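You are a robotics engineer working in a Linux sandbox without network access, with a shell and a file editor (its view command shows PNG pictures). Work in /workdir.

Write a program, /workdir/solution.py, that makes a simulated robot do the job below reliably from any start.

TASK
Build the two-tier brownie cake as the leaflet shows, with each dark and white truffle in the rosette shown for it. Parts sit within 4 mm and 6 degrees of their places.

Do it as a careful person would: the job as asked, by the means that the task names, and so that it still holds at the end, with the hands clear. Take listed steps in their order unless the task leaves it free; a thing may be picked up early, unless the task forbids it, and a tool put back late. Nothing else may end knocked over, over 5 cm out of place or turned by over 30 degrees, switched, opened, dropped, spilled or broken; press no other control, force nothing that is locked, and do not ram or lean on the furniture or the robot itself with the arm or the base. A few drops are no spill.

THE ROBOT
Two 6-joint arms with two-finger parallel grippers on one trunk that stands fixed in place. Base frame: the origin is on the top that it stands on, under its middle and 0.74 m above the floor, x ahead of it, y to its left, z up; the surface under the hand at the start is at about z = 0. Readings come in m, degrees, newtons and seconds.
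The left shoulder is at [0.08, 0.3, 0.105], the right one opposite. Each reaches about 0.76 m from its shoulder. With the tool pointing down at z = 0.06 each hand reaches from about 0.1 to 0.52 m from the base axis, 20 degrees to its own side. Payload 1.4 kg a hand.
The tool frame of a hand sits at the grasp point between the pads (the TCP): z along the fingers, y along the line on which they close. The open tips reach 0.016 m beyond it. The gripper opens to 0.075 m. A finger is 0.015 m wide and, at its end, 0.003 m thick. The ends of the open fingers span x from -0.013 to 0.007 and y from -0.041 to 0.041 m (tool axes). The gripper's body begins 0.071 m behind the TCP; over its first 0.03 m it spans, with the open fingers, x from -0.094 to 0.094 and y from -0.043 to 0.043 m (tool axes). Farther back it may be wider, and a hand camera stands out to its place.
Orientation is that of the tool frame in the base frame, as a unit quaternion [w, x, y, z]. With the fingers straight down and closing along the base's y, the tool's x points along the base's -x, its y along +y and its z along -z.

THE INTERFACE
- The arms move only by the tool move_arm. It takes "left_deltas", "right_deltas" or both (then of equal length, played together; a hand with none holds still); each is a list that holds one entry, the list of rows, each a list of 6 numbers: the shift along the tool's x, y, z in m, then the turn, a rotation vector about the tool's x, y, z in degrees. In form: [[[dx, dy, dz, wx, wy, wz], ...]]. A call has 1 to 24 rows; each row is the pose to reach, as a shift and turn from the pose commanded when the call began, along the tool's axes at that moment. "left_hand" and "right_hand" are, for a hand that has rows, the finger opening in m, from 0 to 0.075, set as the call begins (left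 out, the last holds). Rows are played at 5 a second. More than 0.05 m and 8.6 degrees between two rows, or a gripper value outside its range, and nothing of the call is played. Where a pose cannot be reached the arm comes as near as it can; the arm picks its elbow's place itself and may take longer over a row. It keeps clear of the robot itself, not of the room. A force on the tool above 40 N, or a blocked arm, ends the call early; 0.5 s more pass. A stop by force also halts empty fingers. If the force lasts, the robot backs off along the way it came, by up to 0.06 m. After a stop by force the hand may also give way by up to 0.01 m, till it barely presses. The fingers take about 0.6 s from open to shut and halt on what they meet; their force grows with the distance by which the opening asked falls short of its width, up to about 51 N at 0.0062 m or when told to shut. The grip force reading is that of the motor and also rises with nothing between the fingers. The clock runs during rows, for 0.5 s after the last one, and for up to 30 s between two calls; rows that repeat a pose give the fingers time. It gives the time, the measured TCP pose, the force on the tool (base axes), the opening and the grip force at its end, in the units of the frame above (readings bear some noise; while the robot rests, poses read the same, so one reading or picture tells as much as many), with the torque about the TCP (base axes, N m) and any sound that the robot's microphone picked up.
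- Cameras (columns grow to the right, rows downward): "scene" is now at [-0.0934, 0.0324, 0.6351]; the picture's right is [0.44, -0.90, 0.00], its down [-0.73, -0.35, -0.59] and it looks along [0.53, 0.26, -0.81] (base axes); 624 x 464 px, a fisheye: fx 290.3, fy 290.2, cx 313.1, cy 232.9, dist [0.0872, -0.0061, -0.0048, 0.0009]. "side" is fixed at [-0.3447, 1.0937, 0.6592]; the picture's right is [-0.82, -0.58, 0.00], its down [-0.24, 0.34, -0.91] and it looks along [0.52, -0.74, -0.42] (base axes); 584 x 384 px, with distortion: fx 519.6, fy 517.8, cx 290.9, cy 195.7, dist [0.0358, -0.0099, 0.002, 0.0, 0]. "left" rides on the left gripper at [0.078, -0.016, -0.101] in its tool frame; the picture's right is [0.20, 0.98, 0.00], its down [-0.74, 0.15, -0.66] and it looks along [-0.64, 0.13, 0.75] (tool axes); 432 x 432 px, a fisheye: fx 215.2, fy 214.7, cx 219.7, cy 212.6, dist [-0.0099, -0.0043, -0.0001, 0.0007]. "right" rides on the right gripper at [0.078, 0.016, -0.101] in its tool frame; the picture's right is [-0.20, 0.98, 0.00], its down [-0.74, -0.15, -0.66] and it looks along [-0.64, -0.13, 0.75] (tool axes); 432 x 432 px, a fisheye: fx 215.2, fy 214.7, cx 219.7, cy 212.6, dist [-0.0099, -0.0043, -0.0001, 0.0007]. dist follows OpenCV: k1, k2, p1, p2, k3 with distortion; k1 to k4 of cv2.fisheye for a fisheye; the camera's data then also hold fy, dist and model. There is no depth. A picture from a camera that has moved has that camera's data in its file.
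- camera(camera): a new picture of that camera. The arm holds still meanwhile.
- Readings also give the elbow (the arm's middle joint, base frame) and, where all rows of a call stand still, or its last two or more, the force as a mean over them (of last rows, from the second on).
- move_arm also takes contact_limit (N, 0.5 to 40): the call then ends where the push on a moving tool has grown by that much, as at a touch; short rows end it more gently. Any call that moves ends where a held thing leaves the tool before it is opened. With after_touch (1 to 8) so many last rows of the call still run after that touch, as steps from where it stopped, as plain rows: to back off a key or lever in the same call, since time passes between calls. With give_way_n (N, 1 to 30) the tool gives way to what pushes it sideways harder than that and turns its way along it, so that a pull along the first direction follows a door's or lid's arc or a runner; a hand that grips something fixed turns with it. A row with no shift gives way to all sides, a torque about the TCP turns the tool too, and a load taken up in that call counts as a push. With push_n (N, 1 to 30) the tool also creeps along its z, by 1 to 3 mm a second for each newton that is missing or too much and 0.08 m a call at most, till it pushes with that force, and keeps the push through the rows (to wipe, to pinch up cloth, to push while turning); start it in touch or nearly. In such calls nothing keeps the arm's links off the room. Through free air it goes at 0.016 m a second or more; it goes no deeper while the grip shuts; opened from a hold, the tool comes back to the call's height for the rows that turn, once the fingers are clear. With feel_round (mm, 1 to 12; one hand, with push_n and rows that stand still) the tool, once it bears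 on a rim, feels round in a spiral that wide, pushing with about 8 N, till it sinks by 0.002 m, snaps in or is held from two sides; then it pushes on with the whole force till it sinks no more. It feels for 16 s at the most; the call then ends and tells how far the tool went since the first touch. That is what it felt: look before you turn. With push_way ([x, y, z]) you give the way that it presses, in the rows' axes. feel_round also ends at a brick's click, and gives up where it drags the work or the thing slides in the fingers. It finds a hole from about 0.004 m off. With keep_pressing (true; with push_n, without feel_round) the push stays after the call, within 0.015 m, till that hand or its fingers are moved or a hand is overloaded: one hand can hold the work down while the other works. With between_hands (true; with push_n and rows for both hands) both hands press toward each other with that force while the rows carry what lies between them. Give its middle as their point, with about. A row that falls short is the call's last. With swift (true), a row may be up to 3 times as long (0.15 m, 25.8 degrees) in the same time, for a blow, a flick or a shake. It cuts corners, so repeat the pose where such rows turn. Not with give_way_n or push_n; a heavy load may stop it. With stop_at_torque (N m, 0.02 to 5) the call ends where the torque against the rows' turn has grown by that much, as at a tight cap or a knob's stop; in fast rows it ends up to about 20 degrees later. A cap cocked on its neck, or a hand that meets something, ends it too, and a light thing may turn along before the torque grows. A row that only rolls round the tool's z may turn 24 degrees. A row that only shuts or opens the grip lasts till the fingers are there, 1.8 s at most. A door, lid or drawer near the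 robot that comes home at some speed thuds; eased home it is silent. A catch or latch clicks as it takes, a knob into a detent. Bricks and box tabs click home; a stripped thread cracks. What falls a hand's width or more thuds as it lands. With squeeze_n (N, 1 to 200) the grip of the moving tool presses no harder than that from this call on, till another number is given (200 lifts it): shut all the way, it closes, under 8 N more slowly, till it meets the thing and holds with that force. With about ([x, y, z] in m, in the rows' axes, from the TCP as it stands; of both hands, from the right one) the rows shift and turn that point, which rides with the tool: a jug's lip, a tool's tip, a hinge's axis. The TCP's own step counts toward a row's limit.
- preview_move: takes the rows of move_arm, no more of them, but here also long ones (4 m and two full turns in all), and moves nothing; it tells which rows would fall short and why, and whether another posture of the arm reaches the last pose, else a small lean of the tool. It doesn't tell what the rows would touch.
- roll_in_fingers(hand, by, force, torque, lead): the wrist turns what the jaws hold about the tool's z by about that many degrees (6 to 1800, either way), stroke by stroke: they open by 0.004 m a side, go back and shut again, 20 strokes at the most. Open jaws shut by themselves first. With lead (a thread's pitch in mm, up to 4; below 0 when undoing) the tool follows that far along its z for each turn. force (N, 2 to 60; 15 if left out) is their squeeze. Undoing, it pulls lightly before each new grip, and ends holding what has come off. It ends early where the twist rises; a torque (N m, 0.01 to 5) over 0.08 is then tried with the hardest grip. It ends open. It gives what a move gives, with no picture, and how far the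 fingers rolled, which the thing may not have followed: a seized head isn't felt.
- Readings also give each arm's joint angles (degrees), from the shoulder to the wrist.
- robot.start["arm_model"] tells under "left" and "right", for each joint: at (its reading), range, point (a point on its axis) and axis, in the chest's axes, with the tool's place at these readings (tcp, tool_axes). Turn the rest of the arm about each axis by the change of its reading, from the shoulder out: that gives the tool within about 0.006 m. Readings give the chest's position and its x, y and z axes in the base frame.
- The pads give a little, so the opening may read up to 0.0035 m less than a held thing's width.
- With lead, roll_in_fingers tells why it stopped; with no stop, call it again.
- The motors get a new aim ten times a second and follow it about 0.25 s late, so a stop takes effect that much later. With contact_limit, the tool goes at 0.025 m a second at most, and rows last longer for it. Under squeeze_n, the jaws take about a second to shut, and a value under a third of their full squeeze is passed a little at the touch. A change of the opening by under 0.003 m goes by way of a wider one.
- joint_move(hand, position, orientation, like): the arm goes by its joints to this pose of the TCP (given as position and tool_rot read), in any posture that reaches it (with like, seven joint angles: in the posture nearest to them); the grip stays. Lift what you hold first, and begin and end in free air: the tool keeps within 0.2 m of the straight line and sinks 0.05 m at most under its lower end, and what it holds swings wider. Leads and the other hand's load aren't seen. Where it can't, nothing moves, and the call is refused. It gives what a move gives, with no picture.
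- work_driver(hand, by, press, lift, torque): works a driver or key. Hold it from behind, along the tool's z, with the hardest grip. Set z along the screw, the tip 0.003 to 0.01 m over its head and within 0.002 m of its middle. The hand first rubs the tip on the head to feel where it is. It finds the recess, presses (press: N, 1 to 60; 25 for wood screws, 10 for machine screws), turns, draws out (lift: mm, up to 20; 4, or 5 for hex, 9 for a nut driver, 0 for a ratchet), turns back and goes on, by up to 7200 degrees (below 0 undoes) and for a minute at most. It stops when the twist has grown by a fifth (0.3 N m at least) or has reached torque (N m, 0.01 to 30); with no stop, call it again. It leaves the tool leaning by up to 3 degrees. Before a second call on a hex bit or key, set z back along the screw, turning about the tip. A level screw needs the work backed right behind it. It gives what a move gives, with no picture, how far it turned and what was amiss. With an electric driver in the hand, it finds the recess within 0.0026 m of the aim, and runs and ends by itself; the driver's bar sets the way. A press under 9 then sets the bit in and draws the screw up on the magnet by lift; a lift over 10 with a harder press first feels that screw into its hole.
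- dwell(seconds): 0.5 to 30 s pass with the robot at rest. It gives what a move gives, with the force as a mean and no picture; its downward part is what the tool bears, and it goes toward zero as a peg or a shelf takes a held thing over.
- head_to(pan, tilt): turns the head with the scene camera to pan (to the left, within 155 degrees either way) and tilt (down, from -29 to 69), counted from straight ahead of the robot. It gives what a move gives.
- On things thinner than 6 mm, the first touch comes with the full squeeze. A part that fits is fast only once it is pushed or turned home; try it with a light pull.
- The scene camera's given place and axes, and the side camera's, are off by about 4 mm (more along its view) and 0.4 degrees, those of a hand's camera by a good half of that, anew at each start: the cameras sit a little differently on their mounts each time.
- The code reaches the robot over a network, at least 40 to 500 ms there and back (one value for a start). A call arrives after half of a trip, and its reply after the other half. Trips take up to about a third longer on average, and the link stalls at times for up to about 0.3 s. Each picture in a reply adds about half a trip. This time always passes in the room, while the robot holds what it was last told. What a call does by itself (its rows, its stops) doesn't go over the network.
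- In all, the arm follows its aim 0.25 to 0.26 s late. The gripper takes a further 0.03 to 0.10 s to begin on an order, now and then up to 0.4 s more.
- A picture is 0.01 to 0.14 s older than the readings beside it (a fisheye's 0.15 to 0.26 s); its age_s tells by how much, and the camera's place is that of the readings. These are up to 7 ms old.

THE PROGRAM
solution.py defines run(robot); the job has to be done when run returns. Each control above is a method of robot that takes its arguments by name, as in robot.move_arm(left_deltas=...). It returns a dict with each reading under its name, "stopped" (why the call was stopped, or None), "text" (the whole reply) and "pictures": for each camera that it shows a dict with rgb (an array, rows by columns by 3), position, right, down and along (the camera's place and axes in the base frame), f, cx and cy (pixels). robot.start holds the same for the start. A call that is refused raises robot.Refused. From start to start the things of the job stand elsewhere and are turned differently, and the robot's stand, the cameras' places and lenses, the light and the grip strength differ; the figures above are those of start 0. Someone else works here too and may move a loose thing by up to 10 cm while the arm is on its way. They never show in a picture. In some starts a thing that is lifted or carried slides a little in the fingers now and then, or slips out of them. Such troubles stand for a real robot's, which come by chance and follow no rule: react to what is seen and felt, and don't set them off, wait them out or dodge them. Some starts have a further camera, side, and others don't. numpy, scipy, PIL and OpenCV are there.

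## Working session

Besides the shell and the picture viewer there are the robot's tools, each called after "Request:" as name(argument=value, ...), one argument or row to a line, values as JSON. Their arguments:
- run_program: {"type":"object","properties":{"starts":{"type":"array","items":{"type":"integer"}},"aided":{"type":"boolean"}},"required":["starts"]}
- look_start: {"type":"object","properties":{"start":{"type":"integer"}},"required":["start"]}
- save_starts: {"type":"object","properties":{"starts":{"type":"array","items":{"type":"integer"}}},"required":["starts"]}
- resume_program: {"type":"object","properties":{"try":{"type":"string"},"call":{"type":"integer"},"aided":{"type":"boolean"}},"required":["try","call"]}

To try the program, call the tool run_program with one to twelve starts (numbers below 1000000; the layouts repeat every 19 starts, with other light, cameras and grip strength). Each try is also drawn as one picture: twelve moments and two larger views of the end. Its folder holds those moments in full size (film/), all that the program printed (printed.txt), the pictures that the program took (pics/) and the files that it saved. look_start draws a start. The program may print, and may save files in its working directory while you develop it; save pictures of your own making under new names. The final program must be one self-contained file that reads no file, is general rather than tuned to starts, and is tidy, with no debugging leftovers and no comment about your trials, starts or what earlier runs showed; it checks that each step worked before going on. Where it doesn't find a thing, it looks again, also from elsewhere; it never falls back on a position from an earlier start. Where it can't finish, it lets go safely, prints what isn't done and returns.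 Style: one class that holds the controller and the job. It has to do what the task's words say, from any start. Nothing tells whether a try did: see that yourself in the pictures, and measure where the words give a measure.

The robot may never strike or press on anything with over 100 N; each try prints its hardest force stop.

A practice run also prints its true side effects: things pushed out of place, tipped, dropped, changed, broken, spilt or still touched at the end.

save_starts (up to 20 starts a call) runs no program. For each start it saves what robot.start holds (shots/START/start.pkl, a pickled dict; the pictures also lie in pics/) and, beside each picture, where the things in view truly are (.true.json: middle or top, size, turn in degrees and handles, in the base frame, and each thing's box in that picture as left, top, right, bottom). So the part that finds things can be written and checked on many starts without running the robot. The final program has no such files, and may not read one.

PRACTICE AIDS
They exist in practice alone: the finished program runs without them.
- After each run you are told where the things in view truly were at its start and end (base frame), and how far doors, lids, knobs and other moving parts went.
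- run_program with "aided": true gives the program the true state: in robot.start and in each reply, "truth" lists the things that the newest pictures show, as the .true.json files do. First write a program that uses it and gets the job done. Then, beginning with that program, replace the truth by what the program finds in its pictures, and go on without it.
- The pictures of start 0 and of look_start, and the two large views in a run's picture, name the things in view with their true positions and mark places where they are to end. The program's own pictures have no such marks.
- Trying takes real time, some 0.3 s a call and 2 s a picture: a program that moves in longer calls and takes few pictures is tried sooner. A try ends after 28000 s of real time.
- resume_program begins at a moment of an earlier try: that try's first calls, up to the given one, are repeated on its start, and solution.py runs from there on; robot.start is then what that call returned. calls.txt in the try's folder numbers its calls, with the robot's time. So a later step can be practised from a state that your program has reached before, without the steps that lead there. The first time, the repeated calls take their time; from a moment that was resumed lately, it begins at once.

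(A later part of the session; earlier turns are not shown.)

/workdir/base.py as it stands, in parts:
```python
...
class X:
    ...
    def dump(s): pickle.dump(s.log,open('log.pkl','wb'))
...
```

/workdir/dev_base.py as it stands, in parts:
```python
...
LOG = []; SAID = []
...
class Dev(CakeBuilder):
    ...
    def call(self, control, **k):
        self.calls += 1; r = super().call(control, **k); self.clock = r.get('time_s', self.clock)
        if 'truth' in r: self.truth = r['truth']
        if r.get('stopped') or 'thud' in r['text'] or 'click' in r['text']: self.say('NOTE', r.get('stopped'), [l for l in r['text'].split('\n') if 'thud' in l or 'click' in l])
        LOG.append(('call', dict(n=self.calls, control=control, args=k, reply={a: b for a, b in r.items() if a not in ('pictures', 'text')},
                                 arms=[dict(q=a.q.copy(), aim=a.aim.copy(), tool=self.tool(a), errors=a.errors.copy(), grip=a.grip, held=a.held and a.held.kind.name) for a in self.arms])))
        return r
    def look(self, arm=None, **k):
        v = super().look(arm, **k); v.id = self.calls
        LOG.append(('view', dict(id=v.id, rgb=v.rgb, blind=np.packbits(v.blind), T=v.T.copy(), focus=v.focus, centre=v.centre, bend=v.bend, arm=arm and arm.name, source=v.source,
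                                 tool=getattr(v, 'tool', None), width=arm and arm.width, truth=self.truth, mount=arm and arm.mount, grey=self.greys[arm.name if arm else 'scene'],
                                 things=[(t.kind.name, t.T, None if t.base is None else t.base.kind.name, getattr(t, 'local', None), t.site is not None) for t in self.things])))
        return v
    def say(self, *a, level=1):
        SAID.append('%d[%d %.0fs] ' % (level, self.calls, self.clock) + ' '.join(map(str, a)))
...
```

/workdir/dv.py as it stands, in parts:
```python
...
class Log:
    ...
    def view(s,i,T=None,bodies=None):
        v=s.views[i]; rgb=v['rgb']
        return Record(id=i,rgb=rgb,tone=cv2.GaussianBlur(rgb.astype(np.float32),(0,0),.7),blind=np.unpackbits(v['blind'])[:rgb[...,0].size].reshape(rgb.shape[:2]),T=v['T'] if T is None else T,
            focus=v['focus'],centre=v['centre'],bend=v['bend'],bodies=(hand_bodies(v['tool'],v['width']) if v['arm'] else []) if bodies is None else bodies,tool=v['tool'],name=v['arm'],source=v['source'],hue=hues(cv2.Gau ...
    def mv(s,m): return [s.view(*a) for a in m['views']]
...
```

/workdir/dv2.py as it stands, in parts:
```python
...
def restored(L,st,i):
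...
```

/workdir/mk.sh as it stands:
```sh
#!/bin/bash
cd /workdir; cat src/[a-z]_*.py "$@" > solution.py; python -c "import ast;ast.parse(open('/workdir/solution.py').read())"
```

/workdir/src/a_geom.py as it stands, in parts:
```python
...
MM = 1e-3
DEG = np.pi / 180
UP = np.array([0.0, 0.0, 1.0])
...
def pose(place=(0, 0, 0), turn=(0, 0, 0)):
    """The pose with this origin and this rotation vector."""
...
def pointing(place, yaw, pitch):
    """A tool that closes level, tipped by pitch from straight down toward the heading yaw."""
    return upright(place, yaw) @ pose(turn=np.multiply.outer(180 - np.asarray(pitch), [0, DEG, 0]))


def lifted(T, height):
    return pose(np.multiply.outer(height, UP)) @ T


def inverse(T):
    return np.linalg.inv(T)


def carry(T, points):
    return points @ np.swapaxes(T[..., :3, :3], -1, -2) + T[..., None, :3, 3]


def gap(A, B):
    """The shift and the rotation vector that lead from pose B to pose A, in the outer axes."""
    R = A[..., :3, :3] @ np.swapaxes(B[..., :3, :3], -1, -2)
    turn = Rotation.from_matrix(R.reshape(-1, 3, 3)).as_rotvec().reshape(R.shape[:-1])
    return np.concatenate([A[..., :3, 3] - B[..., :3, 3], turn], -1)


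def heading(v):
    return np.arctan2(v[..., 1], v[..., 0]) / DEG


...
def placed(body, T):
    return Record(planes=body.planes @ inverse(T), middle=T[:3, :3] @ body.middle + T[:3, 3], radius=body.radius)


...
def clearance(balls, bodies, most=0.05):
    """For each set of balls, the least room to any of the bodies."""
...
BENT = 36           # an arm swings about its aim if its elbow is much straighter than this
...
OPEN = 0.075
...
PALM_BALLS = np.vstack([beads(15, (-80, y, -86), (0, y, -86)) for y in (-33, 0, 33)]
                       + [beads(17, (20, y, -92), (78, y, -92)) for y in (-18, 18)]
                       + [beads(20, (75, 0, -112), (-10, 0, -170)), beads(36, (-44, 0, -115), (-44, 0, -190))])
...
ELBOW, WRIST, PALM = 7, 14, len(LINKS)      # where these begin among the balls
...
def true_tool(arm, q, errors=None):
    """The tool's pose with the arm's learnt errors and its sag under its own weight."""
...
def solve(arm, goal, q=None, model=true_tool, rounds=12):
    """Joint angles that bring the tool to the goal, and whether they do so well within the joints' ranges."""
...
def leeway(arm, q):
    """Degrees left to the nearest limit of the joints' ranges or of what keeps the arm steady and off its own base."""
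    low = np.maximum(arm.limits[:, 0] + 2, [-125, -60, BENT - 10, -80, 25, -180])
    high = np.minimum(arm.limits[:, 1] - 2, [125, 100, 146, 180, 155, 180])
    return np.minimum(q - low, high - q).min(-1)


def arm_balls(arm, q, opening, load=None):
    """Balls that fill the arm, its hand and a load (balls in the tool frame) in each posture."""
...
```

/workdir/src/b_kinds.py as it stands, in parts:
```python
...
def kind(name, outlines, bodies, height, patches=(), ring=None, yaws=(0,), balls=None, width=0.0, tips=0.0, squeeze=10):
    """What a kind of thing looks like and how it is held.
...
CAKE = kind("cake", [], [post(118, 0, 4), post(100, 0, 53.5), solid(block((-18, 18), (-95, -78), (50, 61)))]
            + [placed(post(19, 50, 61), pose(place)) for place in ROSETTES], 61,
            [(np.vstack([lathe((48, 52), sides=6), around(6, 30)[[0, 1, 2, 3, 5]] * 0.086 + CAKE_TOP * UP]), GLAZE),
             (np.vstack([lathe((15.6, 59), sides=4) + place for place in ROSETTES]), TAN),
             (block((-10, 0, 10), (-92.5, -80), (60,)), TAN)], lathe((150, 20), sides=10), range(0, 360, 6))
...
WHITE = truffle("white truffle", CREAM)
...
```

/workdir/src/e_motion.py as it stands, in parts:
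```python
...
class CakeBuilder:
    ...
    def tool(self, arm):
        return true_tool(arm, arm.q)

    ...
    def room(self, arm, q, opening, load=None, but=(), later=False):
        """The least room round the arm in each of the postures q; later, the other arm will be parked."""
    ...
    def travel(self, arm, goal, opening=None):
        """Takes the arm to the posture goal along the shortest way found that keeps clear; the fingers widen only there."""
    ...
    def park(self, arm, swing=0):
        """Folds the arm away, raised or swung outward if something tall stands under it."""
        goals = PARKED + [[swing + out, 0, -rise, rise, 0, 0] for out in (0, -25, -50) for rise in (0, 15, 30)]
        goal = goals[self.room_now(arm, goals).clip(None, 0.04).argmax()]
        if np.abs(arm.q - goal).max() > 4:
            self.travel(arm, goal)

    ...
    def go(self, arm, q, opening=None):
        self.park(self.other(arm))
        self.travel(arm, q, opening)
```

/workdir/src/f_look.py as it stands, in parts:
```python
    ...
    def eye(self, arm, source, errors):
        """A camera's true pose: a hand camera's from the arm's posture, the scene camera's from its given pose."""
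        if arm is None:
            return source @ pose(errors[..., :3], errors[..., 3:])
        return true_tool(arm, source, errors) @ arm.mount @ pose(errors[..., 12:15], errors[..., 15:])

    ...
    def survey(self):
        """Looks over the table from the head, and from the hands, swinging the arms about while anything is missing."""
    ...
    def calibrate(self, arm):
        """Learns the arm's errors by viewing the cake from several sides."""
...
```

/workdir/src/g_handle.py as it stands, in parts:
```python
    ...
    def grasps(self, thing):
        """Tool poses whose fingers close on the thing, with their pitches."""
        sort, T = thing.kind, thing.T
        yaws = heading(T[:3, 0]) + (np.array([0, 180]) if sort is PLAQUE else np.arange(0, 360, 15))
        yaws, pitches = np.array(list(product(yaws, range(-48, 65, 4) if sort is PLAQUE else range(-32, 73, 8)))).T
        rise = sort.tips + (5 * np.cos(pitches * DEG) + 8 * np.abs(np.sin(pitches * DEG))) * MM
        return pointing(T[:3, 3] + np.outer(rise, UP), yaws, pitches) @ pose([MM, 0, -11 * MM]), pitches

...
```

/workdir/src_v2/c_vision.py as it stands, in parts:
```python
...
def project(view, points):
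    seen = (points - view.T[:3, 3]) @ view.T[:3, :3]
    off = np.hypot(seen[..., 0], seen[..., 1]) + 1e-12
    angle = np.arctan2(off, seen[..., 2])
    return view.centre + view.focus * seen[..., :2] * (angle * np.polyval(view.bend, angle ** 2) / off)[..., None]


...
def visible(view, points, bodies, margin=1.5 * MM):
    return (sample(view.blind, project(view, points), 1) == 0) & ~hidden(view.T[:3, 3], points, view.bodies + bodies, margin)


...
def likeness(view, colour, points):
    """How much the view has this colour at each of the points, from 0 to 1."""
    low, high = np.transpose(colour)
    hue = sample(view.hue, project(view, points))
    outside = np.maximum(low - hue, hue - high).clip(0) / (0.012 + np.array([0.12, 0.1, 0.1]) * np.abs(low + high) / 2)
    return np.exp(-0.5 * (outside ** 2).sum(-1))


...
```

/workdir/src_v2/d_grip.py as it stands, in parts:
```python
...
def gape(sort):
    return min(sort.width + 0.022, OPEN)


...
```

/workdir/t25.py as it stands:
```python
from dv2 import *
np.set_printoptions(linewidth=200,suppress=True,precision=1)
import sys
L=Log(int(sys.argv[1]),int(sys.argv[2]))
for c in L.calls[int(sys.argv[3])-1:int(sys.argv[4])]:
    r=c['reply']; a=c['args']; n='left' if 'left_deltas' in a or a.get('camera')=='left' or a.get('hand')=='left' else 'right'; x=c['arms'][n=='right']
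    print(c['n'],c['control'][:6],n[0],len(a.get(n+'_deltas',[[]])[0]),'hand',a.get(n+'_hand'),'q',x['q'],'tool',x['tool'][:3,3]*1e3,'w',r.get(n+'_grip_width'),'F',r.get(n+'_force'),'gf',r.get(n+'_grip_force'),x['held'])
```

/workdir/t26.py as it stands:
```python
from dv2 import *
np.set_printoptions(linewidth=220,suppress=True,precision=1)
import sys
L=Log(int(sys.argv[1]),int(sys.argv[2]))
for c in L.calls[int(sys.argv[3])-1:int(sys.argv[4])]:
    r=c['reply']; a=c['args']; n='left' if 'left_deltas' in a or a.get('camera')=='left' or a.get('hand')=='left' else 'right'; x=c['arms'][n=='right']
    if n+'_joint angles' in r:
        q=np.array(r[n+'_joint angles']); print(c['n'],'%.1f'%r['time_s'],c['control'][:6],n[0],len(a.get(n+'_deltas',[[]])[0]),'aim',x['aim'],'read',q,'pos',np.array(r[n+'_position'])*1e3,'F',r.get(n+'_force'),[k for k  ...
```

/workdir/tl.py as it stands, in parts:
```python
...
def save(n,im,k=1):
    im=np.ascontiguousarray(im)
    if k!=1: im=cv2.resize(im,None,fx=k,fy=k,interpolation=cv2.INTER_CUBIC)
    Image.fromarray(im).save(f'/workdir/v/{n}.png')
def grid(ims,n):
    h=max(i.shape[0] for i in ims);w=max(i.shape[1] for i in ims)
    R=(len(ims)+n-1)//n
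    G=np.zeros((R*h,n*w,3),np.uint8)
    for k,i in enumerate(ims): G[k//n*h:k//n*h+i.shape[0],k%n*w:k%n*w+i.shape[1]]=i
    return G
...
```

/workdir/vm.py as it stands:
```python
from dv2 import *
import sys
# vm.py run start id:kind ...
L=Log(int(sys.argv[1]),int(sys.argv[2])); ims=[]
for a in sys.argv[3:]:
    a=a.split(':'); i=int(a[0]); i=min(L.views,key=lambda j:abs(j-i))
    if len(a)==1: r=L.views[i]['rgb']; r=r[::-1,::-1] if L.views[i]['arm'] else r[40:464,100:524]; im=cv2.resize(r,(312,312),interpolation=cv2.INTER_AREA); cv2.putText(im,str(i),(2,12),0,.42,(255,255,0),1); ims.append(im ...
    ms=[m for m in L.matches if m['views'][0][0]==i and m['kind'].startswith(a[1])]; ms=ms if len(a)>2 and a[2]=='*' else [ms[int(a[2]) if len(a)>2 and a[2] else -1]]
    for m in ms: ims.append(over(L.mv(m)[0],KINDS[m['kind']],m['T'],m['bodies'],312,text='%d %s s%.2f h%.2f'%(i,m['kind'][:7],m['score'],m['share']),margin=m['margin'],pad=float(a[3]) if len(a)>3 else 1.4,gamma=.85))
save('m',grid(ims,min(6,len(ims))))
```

```bash
cd /workdir; ./sd 18 72 3 317 348 | cut -c1-130; python t25.py 18 72 324 329; ./sd 18 67 2 0 70 | cut -c1-130 | grep -v found; ./sd 18 71 2 170 210 | cut -c1-130 | grep -E "cake|TROU|==="; python vm.py 18 59 36:cake:0 64:cake:0 109:cake:0 170:cake:0 343:cake:0 513:cake:0; cp v/m.png v/m1.png; python vm.py 18 71 176:cake:0 176 203:cake:0;  cp v/m.png v/m2.png; python vm.py 18 67 49:pillar:0 49 58; python - <<'E'
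import cv2,numpy as np
a,b,c=[cv2.imread('/workdir/v/%s.png'%n) for n in('m1','m2','m')]
cv2.imwrite('/workdir/v/m.png',np.vstack([a,np.hstack([b,c])]))
E
```

```text
[317] see cake [0.4 -0.2 0.3 0 -0.1 0.1] s0.80 h0.28 chi 3
[317] CHECK dark truffle [0.9 0.3 -0.4 0.5 -0.1 -0.1] s0.95 h0.50 TRUE [3 2 -0] tilt 0 yaw 68.0
[317] === RELAY plaque right pitch 12.0 cost 2.6 [295 -45]
[322] see plaque [-0.1 1.1 -0.4 -0 -0 0.2] s0.92 h0.72 chi 5
[324] see plaque [0.1 0.7 -0.3 -0.1 -0 0.1] s0.92 h0.66 chi 2
[326] at grasp [-0.2 -0.1 -0.7 -0.1 -0 -0.2]
[327] TROUBLE the fingers did not close on the plaque
[334] === RELAY plaque right pitch 0.0 cost 2.6 [295 -45]
[338] see plaque [-0.1 -0.2 -0.2 0.1 -0 0.1] s0.91 h0.91 chi 2
[340] see plaque [0.4 0 -0.1 0.1 -0 -0] s0.88 h0.87 chi 2
[342] at grasp [-0.3 0.3 -0 -0.1 -0.1 0.1]
324 camera r 0 hand None q [ 11.8  15.3  98.9  65.9  81.4 -77.9] tool [ 382.8 -246.5   71.7] w None F None gf None None
325 move_a r 6 hand None q [ 11.8  16.3 103.2  60.4  80.9 -77.7] tool [ 382.7 -245.    47.6] w 0.0273 F [1.1, -0.2, 1.3] gf 0.1 None
326 move_a r 5 hand None q [ 11.9  16.7 104.7  58.4  81.3 -77.6] tool [ 382.3 -245.8   39.1] w 0.0273 F [-0.2, -1.6, 0.9] gf 0.0 None
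327 move_a r 7 hand 0.0 q [ 11.9  16.7 104.7  58.4  81.3 -77.6] tool [ 382.4 -245.8   39.1] w 0.0117 F [2.1, -0.2, -0.4] gf 0.0 None
328 move_a l 2 hand 0.038 q [-11.8 -42.9 127.8  45.6  90.2  -0. ] tool [283.1 345.4 193.9] w 0.0385 F [0.7, -0.8, 0.7] gf 0.0 None
329 move_a r 2 hand 0.0 q [ 11.9  16.7 104.7  58.   81.3 -77.6] tool [ 383.9 -245.5   39. ] w 0.0049 F [-1.2, -0.1, 0.5] gf 13.5 None
[44] === pillar left pitch 16.0 cost 1.7
[49] see pillar None s0.47 h0.69 chi -1
[49] TROUBLE the pillar is not where it was
[54] === pillar left pitch 24.0 cost 2.3
[57] see pillar [-0.1 1 0 -0 -0 -0] s0.58 h0.66 chi 13
[59] see pillar [0.1 0.1 -0 -0 -0.1 0] s1.00 h0.66 chi 1 MOVED
[59] TROUBLE the pillar is not where it was
[65] === pillar left pitch 16.0 cost 2.6
[68] see pillar [-0.1 -0.6 -0.2 -0.1 -0 -0] s0.99 h0.85 chi 2
[70] see pillar [0.1 -0.1 -0.1 -0 0 -0] s0.99 h0.86 chi 0
[174] see cake [1 -0.5 -0.2 -0 -0 -0.3] s0.67 h0.69 chi 17
[176] see cake None s0.55 h0.42 chi -1
[176] TROUBLE the cake is not where it was
[188] see cake [-0.6 0.2 -0.1 -0 0 0] s0.66 h0.61 chi 1
[190] see cake None s0.59 h0.48 chi -1
[190] TROUBLE the cake is not where it was
[201] see cake [-0.6 0.1 -0.1 -0 -0 -0] s0.65 h0.62 chi 1
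[203] see cake None s0.61 h0.44 chi -1
[203] TROUBLE the cake is not where it was
```

View /workdir/v/m.png

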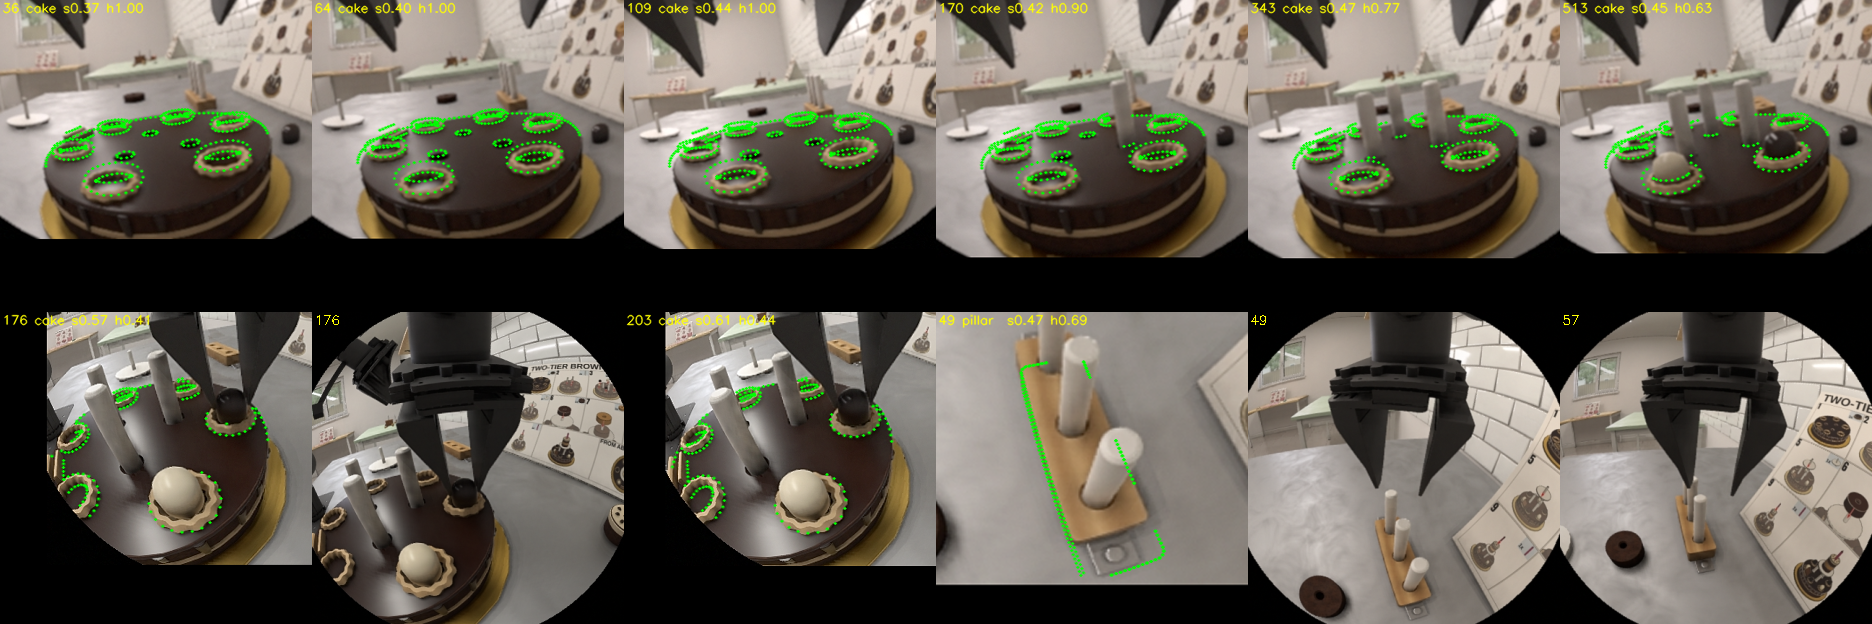

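```bash
cd /workdir; python t26.py 18 58 446 453 | cut -c1-150; cat > t31.py <<'E'
from dv2 import *
np.set_printoptions(linewidth=220,suppress=True,precision=1)
L=Log(18,68); b=restored(L,68,250); t=[t for t in b.things if t.kind is WHITE and t.site is None][0]; print(t.T[:3,3])
poses,pitches=b.grasps(t); arm=b.arms[1]; print(arm.points[0],arm.limits)
stack=np.stack([lifted(poses,h) for h in (2*MM,.022,.045)],1); q,good=solve(arm,stack); ok=np.abs(gap(stack,true_tool(arm,q))).max((1,2))<1e-3
print(ok.sum(),good.all(1).sum())
lw=leeway(arm,q).min(1)
for k in sorted(np.flatnonzero(ok),key=lambda k:-lw[k])[:14]:
    balls=arm_balls(arm,q[k],gape(WHITE)); trunk=np.concatenate([balls[...,:ELBOW,:3],balls[...,:1,:3]*[0,0,.5]+arm.points[0]*[1,1,0]],-2); palm=balls[...,PALM:PALM+len(PALM_BALLS),None,:]
    f=np.linalg.norm(palm[...,:3]-trunk[...,None,:,:],axis=-1)-palm[...,3]
    print(k//14*15+heading(t.T[:3,0]).round(),pitches[k],q[k,0],q[k,2],'lw %.1f'%lw[k],'room',b.room(arm,q[k],gape(WHITE),but=[t],later=True)*1e3,'fold',f.min((1,2))*1e3,np.unravel_index(f[0].argmin(),f[0].shape))
L=Log(18,71)
for i in (176,190,203):
    m=[m for m in L.matches if m['views'][0][0]==i and m['kind']=='cake'][0]; v=L.mv(m)[0]
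    for P,c in CAKE.patches: p=carry(m['T'],P); s=visible(v,p,m['bodies']); print(i,s.sum(),likeness(v,c,p)[s].round(1))
E
python t31.py
```

```text
446 870.9 move_a r 10 aim [ 50.5  34.4  73.5  78.6  92.5 -10.5] read [ 50.3  33.2   0.   74.8  77.9  92.  -10. ] pos [292.7 -40.3  72.9] F [-3.7, -3.9
448 873.8 move_a r 10 aim [ 49.1  36.1  80.9  70.7  90.9 -10.7] read [ 49.6  34.7   0.   80.9  70.6  91.2 -10.4] pos [294.4 -42.4  36.4] F [-1.0, 0.3,
449 875.4 move_a r 5 aim [ 49.1  36.7  81.9  69.2  92.1 -10.7] read [ 49.4  34.7   0.   81.2  70.   90.8 -11. ] pos [295.7 -42.   34.6] F [-0.8, 0.3, 
450 877.2 move_a r 6 aim [50.1 36.9 82.2 69.  92.3 -9.4] read [ 49.7  34.7   0.   81.1  70.   90.8 -10.8] pos [293.9 -40.1  34.7] F [0.8, -0.7, 7.0] [
451 881.0 move_a r 16 aim [ 48.8  36.8  80.5  70.2  92.3 -11. ] read [ 49.3  34.7   0.   81.1  70.2  90.8 -11. ] pos [295.6 -42.5  34.9] F [-6.2, -4.6
452 882.8 move_a r 6 aim [50.1 36.9 82.2 68.9 92.3 -9.4] read [ 49.7  34.8   0.   81.1  70.   90.8 -10.7] pos [294.  -40.2  34.7] F [0.0, -1.9, 6.5] [
453 883.8 move_a l 2 aim [-12.3 -42.9 128.1  45.   89.5  -0.2] read [-12.3 -43.    0.  128.2  45.   89.4  -0.2] pos [288.8 348.4 189.3] F [-0.6, -0.8,
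[ 0.1 -0.3  0. ]
[ 0.1 -0.3  0.1] [[-148.  173.]
 [ -88.  118.]
 [   2.  175.]
 [ -88.   88.]
 [   2.  178.]
 [-118.  118.]]
336 44
330.0 -16.0 [-28.8  -4.4 137.3  65.9  90.3   4.4] [-28.8  -8.5 130.3  77.1  90.3   4.4] lw 8.7 room [-124.9 -106.4  -94.2] fold [24.8 29.4 32.4] (np.int64(25), np.int64(1))
345.0 -16.0 [-22.   -4.7 137.7  65.8  92.6  -3.5] [-22.   -8.9 130.5  77.   92.6  -3.4] lw 8.3 room [-150.3 -129.2 -115.9] fold [18.4 23.7 27. ] (np.int64(30), np.int64(1))
315.0 -16.0 [-35.7  -4.9 137.8  65.8  88.1  12.3] [-35.6  -9.1 130.7  77.   88.1  12.3] lw 8.2 room [-150.4 -129.2 -115.6] fold [18.4 23.7 27.1] (np.int64(25), np.int64(1))
0.0 -16.0 [-15.1  -6.  138.7  65.6  94.8 -11.3] [-15.1 -10.1 131.5  76.9  94.8 -11.4] lw 7.3 room [-137.6 -118.2 -104.6] fold [21.6 26.4 29.9] (np.int64(30), np.int64(1))
300.0 -16.0 [-42.5  -6.3 138.9  65.5  85.9  20.2] [-42.4 -10.5 131.7  76.8  85.9  20.2] lw 7.1 room [-136.2 -116.8 -102.3] fold [21.9 26.8 30.4] (np.int64(25), np.int64(1))
285.0 -24.0 [-51.9   0.2 137.2  67.7  81.6  24.7] [-51.8  -4.7 130.8  79.1  81.5  24.7] lw 6.9 room [-81.5 -64.7 -59.4] fold [35.6 39.8 41.2] (np.int64(25), np.int64(1))
15.0 -24.0 [ -5.9   0.7 136.8  67.9  99.  -16.1] [ -6.   -4.2 130.4  79.2  99.  -16.1] lw 6.8 room [-82.8 -67.1 -62. ] fold [35.3 39.2 40.5] (np.int64(30), np.int64(1))
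30.0 -24.0 [  1.7  -2.4 139.6  67.  101.7 -23. ] [  1.7  -7.4 133.   78.5 101.8 -23. ] lw 6.4 room [-44.3 -27.  -22.7] fold [44.9 49.2 50.3] (np.int64(30), np.int64(1))
300.0 -24.0 [-44.2   2.5 135.   68.6  84.4  17.8] [-44.2  -2.3 128.7  79.7  84.4  17.9] lw 6.3 room [-105.   -91.1  -84.8] fold [29.7 33.2 34.8] (np.int64(25), np.int64(1))
0.0 -24.0 [-13.6   2.9 134.7  68.7  96.2  -9.2] [-13.6  -2.  128.4  79.8  96.2  -9.2] lw 6.2 room [-105.6  -92.5  -86.4] fold [29.6 32.9 34.4] (np.int64(30), np.int64(1))
315.0 -24.0 [-36.5   4.  133.6  69.1  87.3  11.1] [-36.5  -0.8 127.4  80.1  87.3  11.1] lw 5.9 room [-105.4  -94.8  -88. ] fold [29.7 32.3 34. ] (np.int64(25), np.int64(1))
345.0 -24.0 [-21.2   4.2 133.4  69.2  93.2  -2.4] [-21.2  -0.7 127.3  80.2  93.2  -2.4] lw 5.8 room [-105.1  -95.   -88.2] fold [29.7 32.3 33.9] (np.int64(30), np.int64(1))
270.0 -24.0 [-59.5  -3.1 140.2  66.8  78.9  31.6] [-59.5  -8.1 133.5  78.4  78.8  31.7] lw 5.8 room [-42.6 -24.  -19.3] fold [45.4 50.  51.2] (np.int64(25), np.int64(1))
330.0 -24.0 [-28.9   4.5 133.   69.4  90.3   4.3] [-28.9  -0.3 126.9  80.3  90.3   4.3] lw 5.7 room [-82.4 -74.2 -67.5] fold [35.4 37.5 39.1] (np.int64(25), np.int64(1))
176 6 [0.9 0.  0.2 0.4 0.  0. ]
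176 14 [1.  1.  0.8 1.  1.  1.  0.9 1.  0.9 0.4 1.  0.5 0.9 1. ]
176 3 [1. 1. 1.]
190 6 [1.  0.  0.2 0.2 0.  0. ]
190 14 [1.  1.  0.9 1.  1.  1.  1.  0.9 0.8 0.5 1.  0.5 0.8 1. ]
190 3 [1. 1. 1.]
203 6 [1.  0.  0.2 0.2 0.1 0. ]
203 14 [1.  1.  0.8 1.  1.  1.  1.  0.8 0.9 0.5 1.  0.6 0.9 1. ]
203 4 [1. 1. 1. 1.]
```

```bash
cd /workdir; cat >> t31.py <<'E'
print('----')
rm=np.array([b.room(arm,q[k],gape(WHITE),but=[t],later=True).min() for k in range(len(q))])
for k in sorted(np.flatnonzero(ok&(rm>-.012)),key=lambda k:-lw[k])[:14]: print(k//14*15+heading(t.T[:3,0]).round(),pitches[k],q[k,0],q[k,2],'lw %.1f room %.1f'%(lw[k],rm[k]*1e3))
E
python t31.py | sed -n '/----/,$p'; python - <<'E'
from dv2 import *
L=Log(18,58); print([i for i in L.views if 440<i<470]); print([(t[0],(t[1][:3,3]*1e3).round().tolist()) for t in L.views[447]['things'] if t[1] is not None and t[2] is None]); print([(t['name'],t['centre']) for t in L.views[447]['truth']])
ims=[cv2.resize(L.views[i]['rgb'][::-1,::-1] if L.views[i]['arm'] else L.views[i]['rgb'],(560,560)) for i in L.views if 446<i<461][:3]; save('m',grid(ims,3))
E
```

```text
----
45.0 -24.0 [  9.5  -6.5 143.1  66.1 104.3 -30. ] [  9.4 -11.6 136.2  78.  104.3 -30. ] lw 2.9 room -5.2
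255.0 -24.0 [-67.3  -7.5 143.7  65.9  76.3  38.6] [-67.2 -12.5 136.8  77.9  76.3  38.7] lw 2.3 room -3.7
90.0 48.0 [ -58.2    1.7  137.6   86.9   67.9 -153.9] [ -58.1   -3.6  131.4   98.3   67.9 -153.8] lw -37.9 room -9.1
90.0 56.0 [ -61.2   10.6  134.6   90.1   67.5 -159.3] [ -61.1    4.5  129.6  101.2   67.4 -159.2] lw -43.3 room -3.5
105.0 48.0 [ -50.9    5.   134.6   88.6   73.3 -159.8] [ -50.8   -0.2  128.7   99.7   73.2 -159.7] lw -43.8 room 12.2
120.0 40.0 [ -41.6   -1.5  136.3   86.5   79.2 -162.3] [ -41.6   -5.9  129.5   97.7   79.2 -162.3] lw -46.3 room 9.4
210.0 48.0 [  0.5   2.4 137.   87.2 112.2 162.4] [  0.4  -2.8 130.9  98.6 112.2 162.4] lw -46.4 room -8.7
105.0 56.0 [ -53.1   13.6  131.2   92.1   72.9 -163.7] [ -53.     7.7  126.4  102.7   72.9 -163.6] lw -47.7 room -3.5
120.0 48.0 [ -43.6    7.3  132.4   89.9   78.8 -165.3] [ -43.5    2.2  126.7  100.8   78.8 -165.3] lw -49.3 room 12.2
135.0 32.0 [ -33.9   -9.1  139.2   84.1   85.  -167.2] [ -33.9  -12.8  131.7   95.3   84.9 -167.2] lw -51.2 room -4.1
210.0 56.0 [  3.3  11.3 133.9  90.5 112.6 167.5] [  3.3   5.2 129.  101.5 112.6 167.5] lw -51.5 room -3.5
120.0 56.0 [ -45.    15.8  128.7   93.5   78.6 -167.9] [ -45.    10.1  124.   103.9   78.5 -167.9] lw -51.9 room -3.5
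195.0 48.0 [ -6.9   5.5 134.2  88.9 106.8 168.2] [ -6.9   0.3 128.3  99.9 106.8 168.2] lw -52.2 room 12.2
135.0 40.0 [ -35.2   -0.   135.1   87.3   84.6 -169.1] [ -35.2   -4.5  128.5   98.4   84.6 -169. ] lw -53.1 room 12.3
[447, 457, 460]
[('leaflet', [563.0, 154.0, 0.0]), ('cake', [315.0, 137.0, 0.0]), ('pillar rack', [457.0, 419.0, 0.0]), ('candle holder', [384.0, -190.0, 0.0])]
[('glazed brownie cake', [0.319, 0.134, 0.031]), ('cake pillar', [0.304, 0.105, 0.064]), ('cake pillar', [0.301, 0.162, 0.064]), ('cake pillar', [0.352, 0.135, 0.064]), ('tier plate', [0.318, 0.134, 0.133]), ('brownie layer', [0.317, 0.134, 0.126]), ('coffee sponge layer', [0.317, 0.134, 0.146]), ('iced top layer', [0.296, -0.045, 0.065]), ('pink candle', [0.385, -0.195, 0.039]), ('chocolate plaque', [0.232, 0.128, 0.07]), ('dark truffle', [0.385, 0.099, 0.063]), ('white truffle', [0.321, 0.058, 0.063]), ('dark truffle', [0.315, 0.209, 0.063]), ('white truffle', [0.382, 0.174, 0.063]), ('dark truffle', [0.254, 0.092, 0.063]), ('white truffle', [0.251, 0.169, 0.063])]
```

View /workdir/v/m.png

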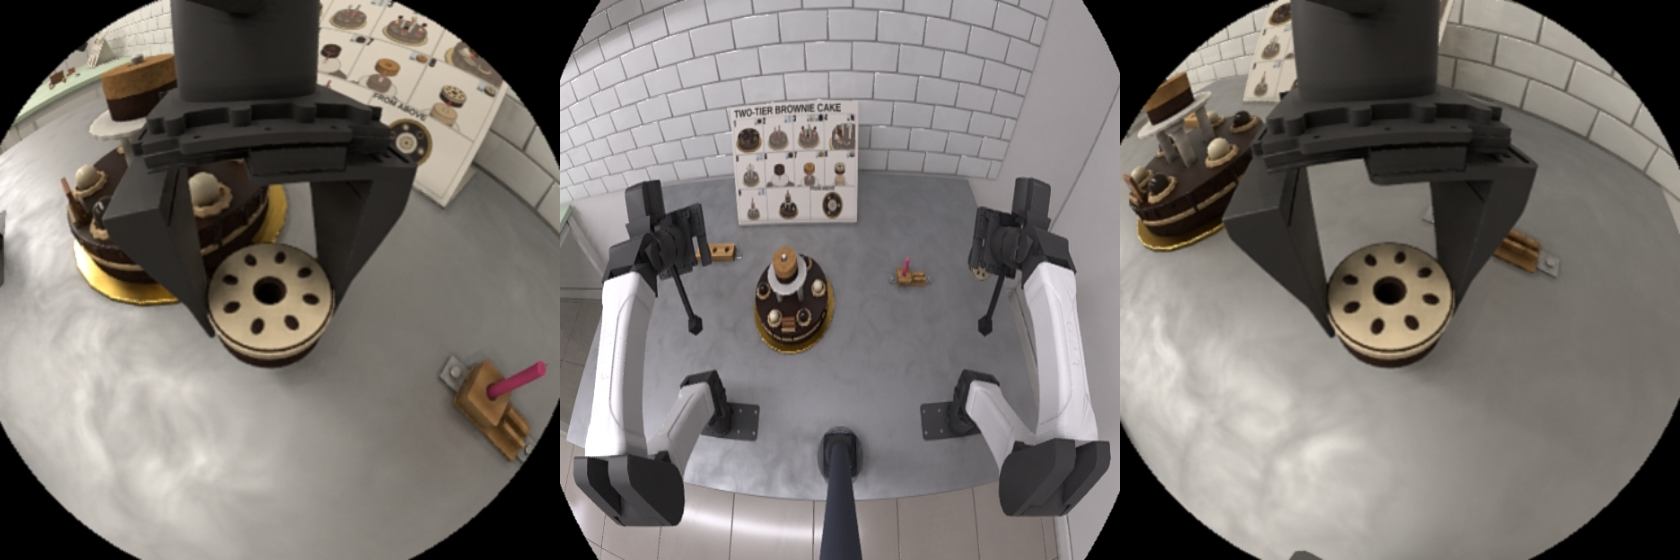

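```bash
cd /workdir; cat > t32.py <<'E'
from dv2 import *
np.set_printoptions(linewidth=220,suppress=True,precision=1)
L=Log(18,58); b=restored(L,58,450); arm=b.arms[1]; B=arm_balls(arm,arm.q,arm.width); T=b.tool(arm); print(T.round(3))
for t in b.things:
    if t.T is None: continue
    for body in t.kind.bodies:
        d=clearance(B[:,None],[placed(body,t.T)]); k=d.argmin()
        if d[k]<.04: print(t.kind.name,'%.1f'%(d[k]*1e3),k,carry(inverse(T),B[k:k+1,:3])*1e3,B[k,3]*1e3,'thing in tool',carry(inverse(T),t.T[None,:3,3])*1e3)
# draw the hand's balls on the view of the other hand while the sockets are shown, and on the head's view
ims=[]
for st in (58,70):
    L=Log(18,st); i=[m['views'][0][0] for m in L.matches if m['kind']=='sockets'][0]; b=restored(L,st,i); v=L.view(i); a=[a for a in b.arms if a.name!=v.name][0]
    im=cv2.resize(v.rgb,None,fx=2,fy=2); B=arm_balls(a,a.q,a.width); 
    for p,x in zip(project(v,B[:,:3]),B):
        if x[3]>.012: cv2.circle(im,tuple((p*2).astype(int).tolist()),int(2*v.focus[0]*x[3]/np.linalg.norm(x[:3]-v.T[:3,3])),(0,255,0),1)
    ims.append(im[::-1,::-1].copy())
save('m',grid(ims,2))
E
python t32.py; ls runs/018_start58/film
```

```text
[[-0.5 -0.9 -0.1  0.3]
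 [-0.9  0.5 -0.1 -0. ]
 [ 0.1  0.  -1.   0. ]
 [ 0.   0.   0.   1. ]]
cake 31.8 71 [[-22.   32.4  -6. ]] 3.0 thing in tool [[-170.6   71.4   14.5]]
cake 14.4 93 [[-38.5  41.9 -47. ]] 12.5 thing in tool [[-170.6   71.4   14.5]]
cake 17.7 97 [[-47.5  41.9 -62. ]] 12.5 thing in tool [[-170.6   71.4   14.5]]
tier plate 21.7 31 [[-80.  33. -86.]] 15.0 thing in tool [[-157.4   73.3  -86.6]]
coffee sponge layer 27.2 16 [[ -81.4   -3.2 -168.1]] 45.0 thing in tool [[-153.    73.9 -120.4]]
brownie layer 26.5 16 [[ -81.4   -3.2 -168.1]] 45.0 thing in tool [[-155.6   73.6 -100.5]]
white truffle 21.0 24 [[-80.   0. -86.]] 15.0 thing in tool [[-100.2   31.9  -29.5]]
pillar 36.2 31 [[-80.  33. -86.]] 15.0 thing in tool [[-135.9   70.4    2.3]]
00_0s.png
01_34s.png
02_80s.png
03_128s.png
04_184s.png
05_259s.png
06_397s.png
07_528s.png
08_655s.png
09_769s.png
10_924s.png
11_1045s.png
```

View /workdir/v/m.png

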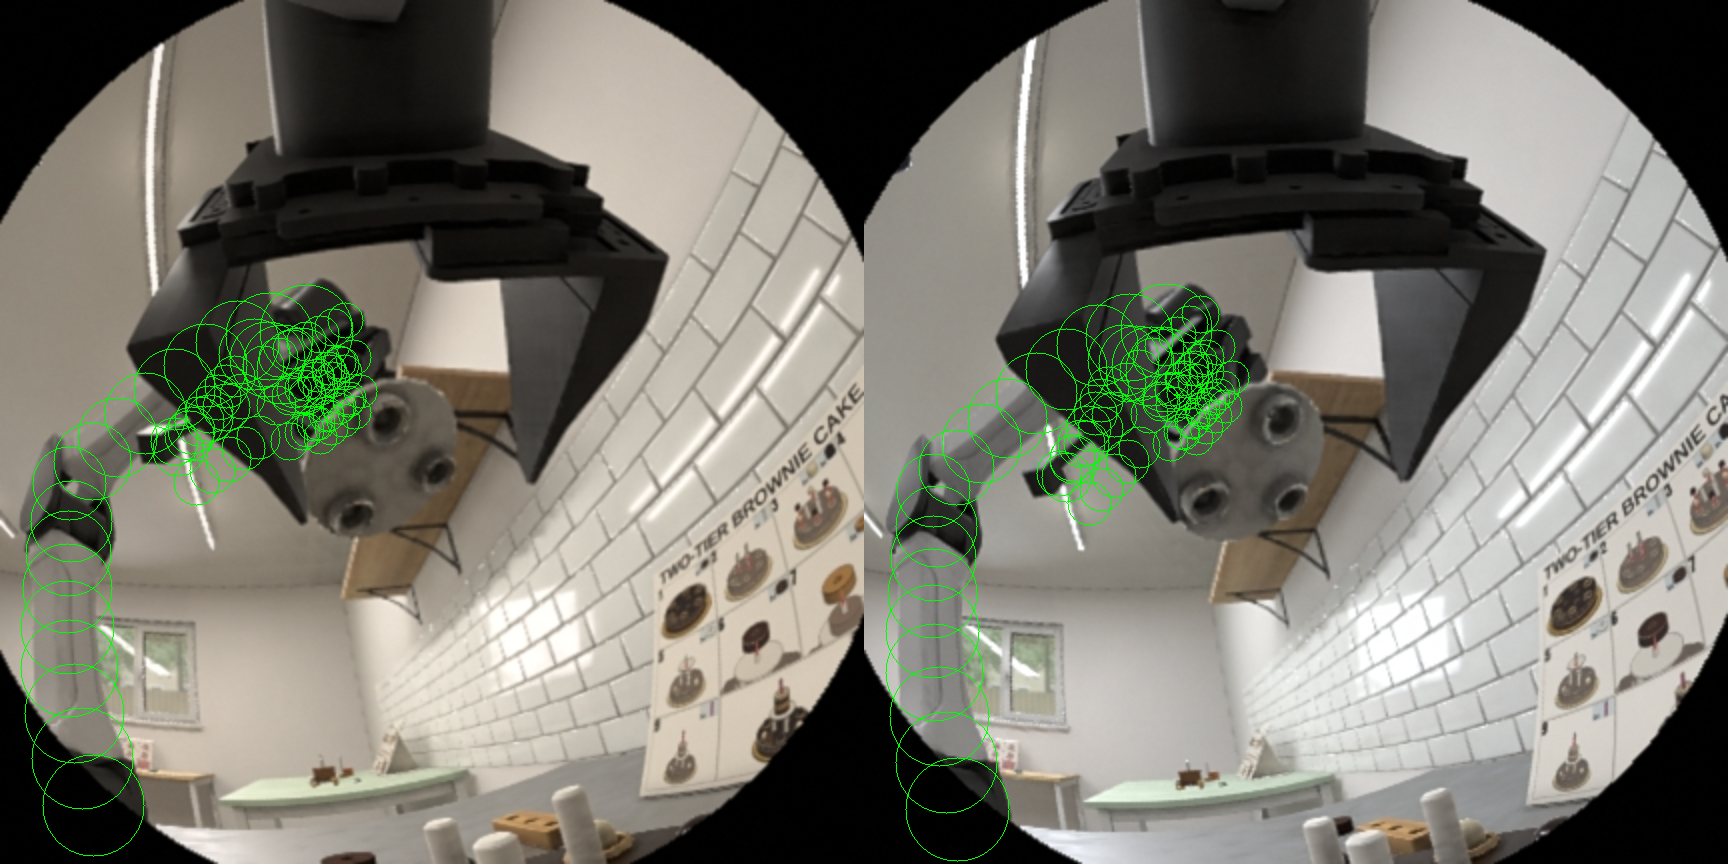

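```bash
cd /workdir; cat > x4.py <<'E'

def run(robot):
    b = Dev(robot); b.call("head_to", pan=0, tilt=54); b.survey()
    for a in b.arms: b.calibrate(a)
    L, R = b.arms
    for yaw, pitch, op, z in ((0, 0, .059, .17), (0, 0, .059, .08), (90, 0, .075, .17), (45, 0, .059, .17), (135, 0, .059, .17), (-20, 0, .01, .17)):
        try:
            P = np.array([.27, -.13, .15]); T = pointing(P, yaw, pitch); q, ok = solve(R, T)
            b.go(R, q, op)
            tgt = P + [0, 0, z - .08]
            ys, ps, ds = np.array(list(product(range(-130, -49, 10), (30, 40, 50, 60), (.2, .24)))).T
            C = pointing(tgt, ys, ps + 40) @ pose(-np.outer(ds, UP)) @ pose(turn=[0, 40 * DEG, 0]) @ pose([-.078, 0, .101])
            ql, good = solve(L, C); good &= ql[:, 2] > BENT; good[good] = b.room(L, ql[good], OPEN) > .02
            k = np.flatnonzero(good)[(np.abs(ys + 90) + np.abs(ps - 50) + ds * 100)[good].argmin()]
            b.travel(L, ql[k], OPEN); b.look(L); b.look(); b.say('view', yaw, ys[k], ps[k], ds[k])
        except Exception as e: b.say('ERR', yaw, e)
    for a in b.arms: b.park(a)
    pickle.dump(LOG, open('log.pkl', 'wb')); print('\n'.join(s for s in SAID if s[0] == '1'))
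E
./mk.sh dev_base.py x4.py
```

```text
(no output)
```

Request:
run_program(
  starts=[58],
  aided=true,
)

```text
start 58: the program ran to its end; ended at 214 s after 74 calls; force stops 0; side effects: none; picture: runs/019_start58/film.png
truly, at the start (base frame, m): glazed brownie cake middle [0.319, 0.134, 0.031], turned -87.0 degrees; cake pillar middle [0.46, 0.46, 0.052], turned -90.0 degrees; cake pillar middle [0.46, 0.415, 0.052], turned -90.0 degrees; cake pillar middle [0.46, 0.37, 0.052], turned -90.0 degrees; tier plate middle [0.269, 0.354, 0.031], turned 94.0 degrees; brownie layer middle [0.269, 0.474, 0.01], turned 25.0 degrees; coffee sponge layer middle [0.5, 0.089, 0.01], turned -106.0 degrees; iced top layer middle [0.227, -0.312, 0.013], turned -119.0 degrees; pink candle middle [0.385, -0.195, 0.039], turned -90.0 degrees; chocolate plaque middle [0.385, -0.244, 0.022], turned -90.0 degrees; dark truffle middle [0.344, -0.088, 0.011], turned -60.0 degrees; white truffle middle [0.119, 0.035, 0.011], turned 129.0 degrees; dark truffle middle [0.132, -0.172, 0.011], turned -57.0 degrees; white truffle middle [0.167, -0.066, 0.011], turned 26.0 degrees; dark truffle middle [0.465, -0.318, 0.011], turned -2.0 degrees; white truffle middle [0.495, -0.02, 0.011], turned 97.0 degrees
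truly, at the end (base frame, m): glazed brownie cake middle [0.319, 0.134, 0.031], turned -87.0 degrees; cake pillar middle [0.46, 0.46, 0.052], turned -90.0 degrees; cake pillar middle [0.46, 0.415, 0.052], turned -90.0 degrees; cake pillar middle [0.46, 0.37, 0.052], turned -90.0 degrees; tier plate middle [0.269, 0.354, 0.031], turned 94.0 degrees; brownie layer middle [0.269, 0.474, 0.01], turned 25.0 degrees; coffee sponge layer middle [0.5, 0.089, 0.01], turned -106.0 degrees; iced top layer middle [0.227, -0.312, 0.013], turned -119.0 degrees; pink candle middle [0.385, -0.195, 0.039], turned -90.0 degrees; chocolate plaque middle [0.385, -0.244, 0.022], turned -90.0 degrees; dark truffle middle [0.344, -0.088, 0.011], turned -60.0 degrees; white truffle middle [0.119, 0.035, 0.011], turned 129.0 degrees; dark truffle middle [0.132, -0.172, 0.011], turned -57.0 degrees; white truffle middle [0.167, -0.066, 0.011], turned 26.0 degrees; dark truffle middle [0.465, -0.318, 0.011], turned -2.0 degrees; white truffle middle [0.495, -0.02, 0.011], turned 97.0 degrees
1[51 139s] view 0 -80.0 40.0 0.24
1[58 156s] view 0 -90.0 50.0 0.24
1[62 171s] ERR 90 attempt to get argmin of an empty sequence
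1[63 174s] ERR 45 attempt to get argmin of an empty sequence
1[64 179s] ERR 135 attempt to get argmin of an empty sequence
1[70 197s] view -20 -90.0 40.0 0.24
```

```bash
cd /workdir; ./mk.sh dev_base.py; cat > t33.py <<'E'
from dv2 import *
L=Log(19,58); ims=[]
for i,y0 in ((50,.03),(57,.03),(69,.01)):
    b=restored(L,58,i); v=L.view(i); a=b.arms[1]; T=b.tool(a); eye=carry(inverse(T),v.T[None,:3,3])[0]; print(i,eye.round(3),a.q.round())
    k=2.2; xs,zs=np.meshgrid(np.arange(-160,130,1/k),np.arange(-300,40,1/k)); P=np.stack([xs*MM,0*xs+y0,zs*MM],-1)
    u=project(v,carry(T,P.reshape(-1,3))).reshape(xs.shape+(2,)).astype('f4'); im=cv2.remap((255*(v.rgb/255.)**.55).astype('u1'),u,None,cv2.INTER_CUBIC)
    for x in range(-140,121,20): cv2.line(im,(int((x+160)*k),0),(int((x+160)*k),12),(255,255,0)); cv2.putText(im,str(x),(int((x+160)*k)-10,24),0,.35,(255,255,0))
    for z in range(-280,40,20): cv2.line(im,(0,int((z+300)*k)),(12,int((z+300)*k)),(255,255,0)); cv2.putText(im,str(z),(14,int((z+300)*k)+4),0,.35,(255,255,0))
    B=arm_balls(a,a.q,a.width); C=carry(inverse(T),B[:,:3]); s=(y0-eye[1])/(C[:,1]-eye[1]); Q=eye+(C-eye)*s[:,None]; m=np.zeros(im.shape[:2],'u1')
    for p,r in zip(Q*1e3,B[:,3]*1e3*s): cv2.circle(m,(int((p[0]+160)*k),int((p[2]+300)*k)),int(abs(r)*k),1,-1)
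    cv2.drawContours(im,cv2.findContours(m,cv2.RETR_LIST,cv2.CHAIN_APPROX_NONE)[0],-1,(0,255,0),1); ims.append(im)
save('m',np.hstack(ims))
E
python t33.py
```

```text
50 [ 0.06   0.228 -0.132] [34.  7. 92. 80. 90. 34.]
57 [ 0.02   0.239 -0.001] [34.  7. 91. 80. 91. 34.]
69 [ 0.096  0.215 -0.132] [32.  5. 94. 80. 90. 52.]
```

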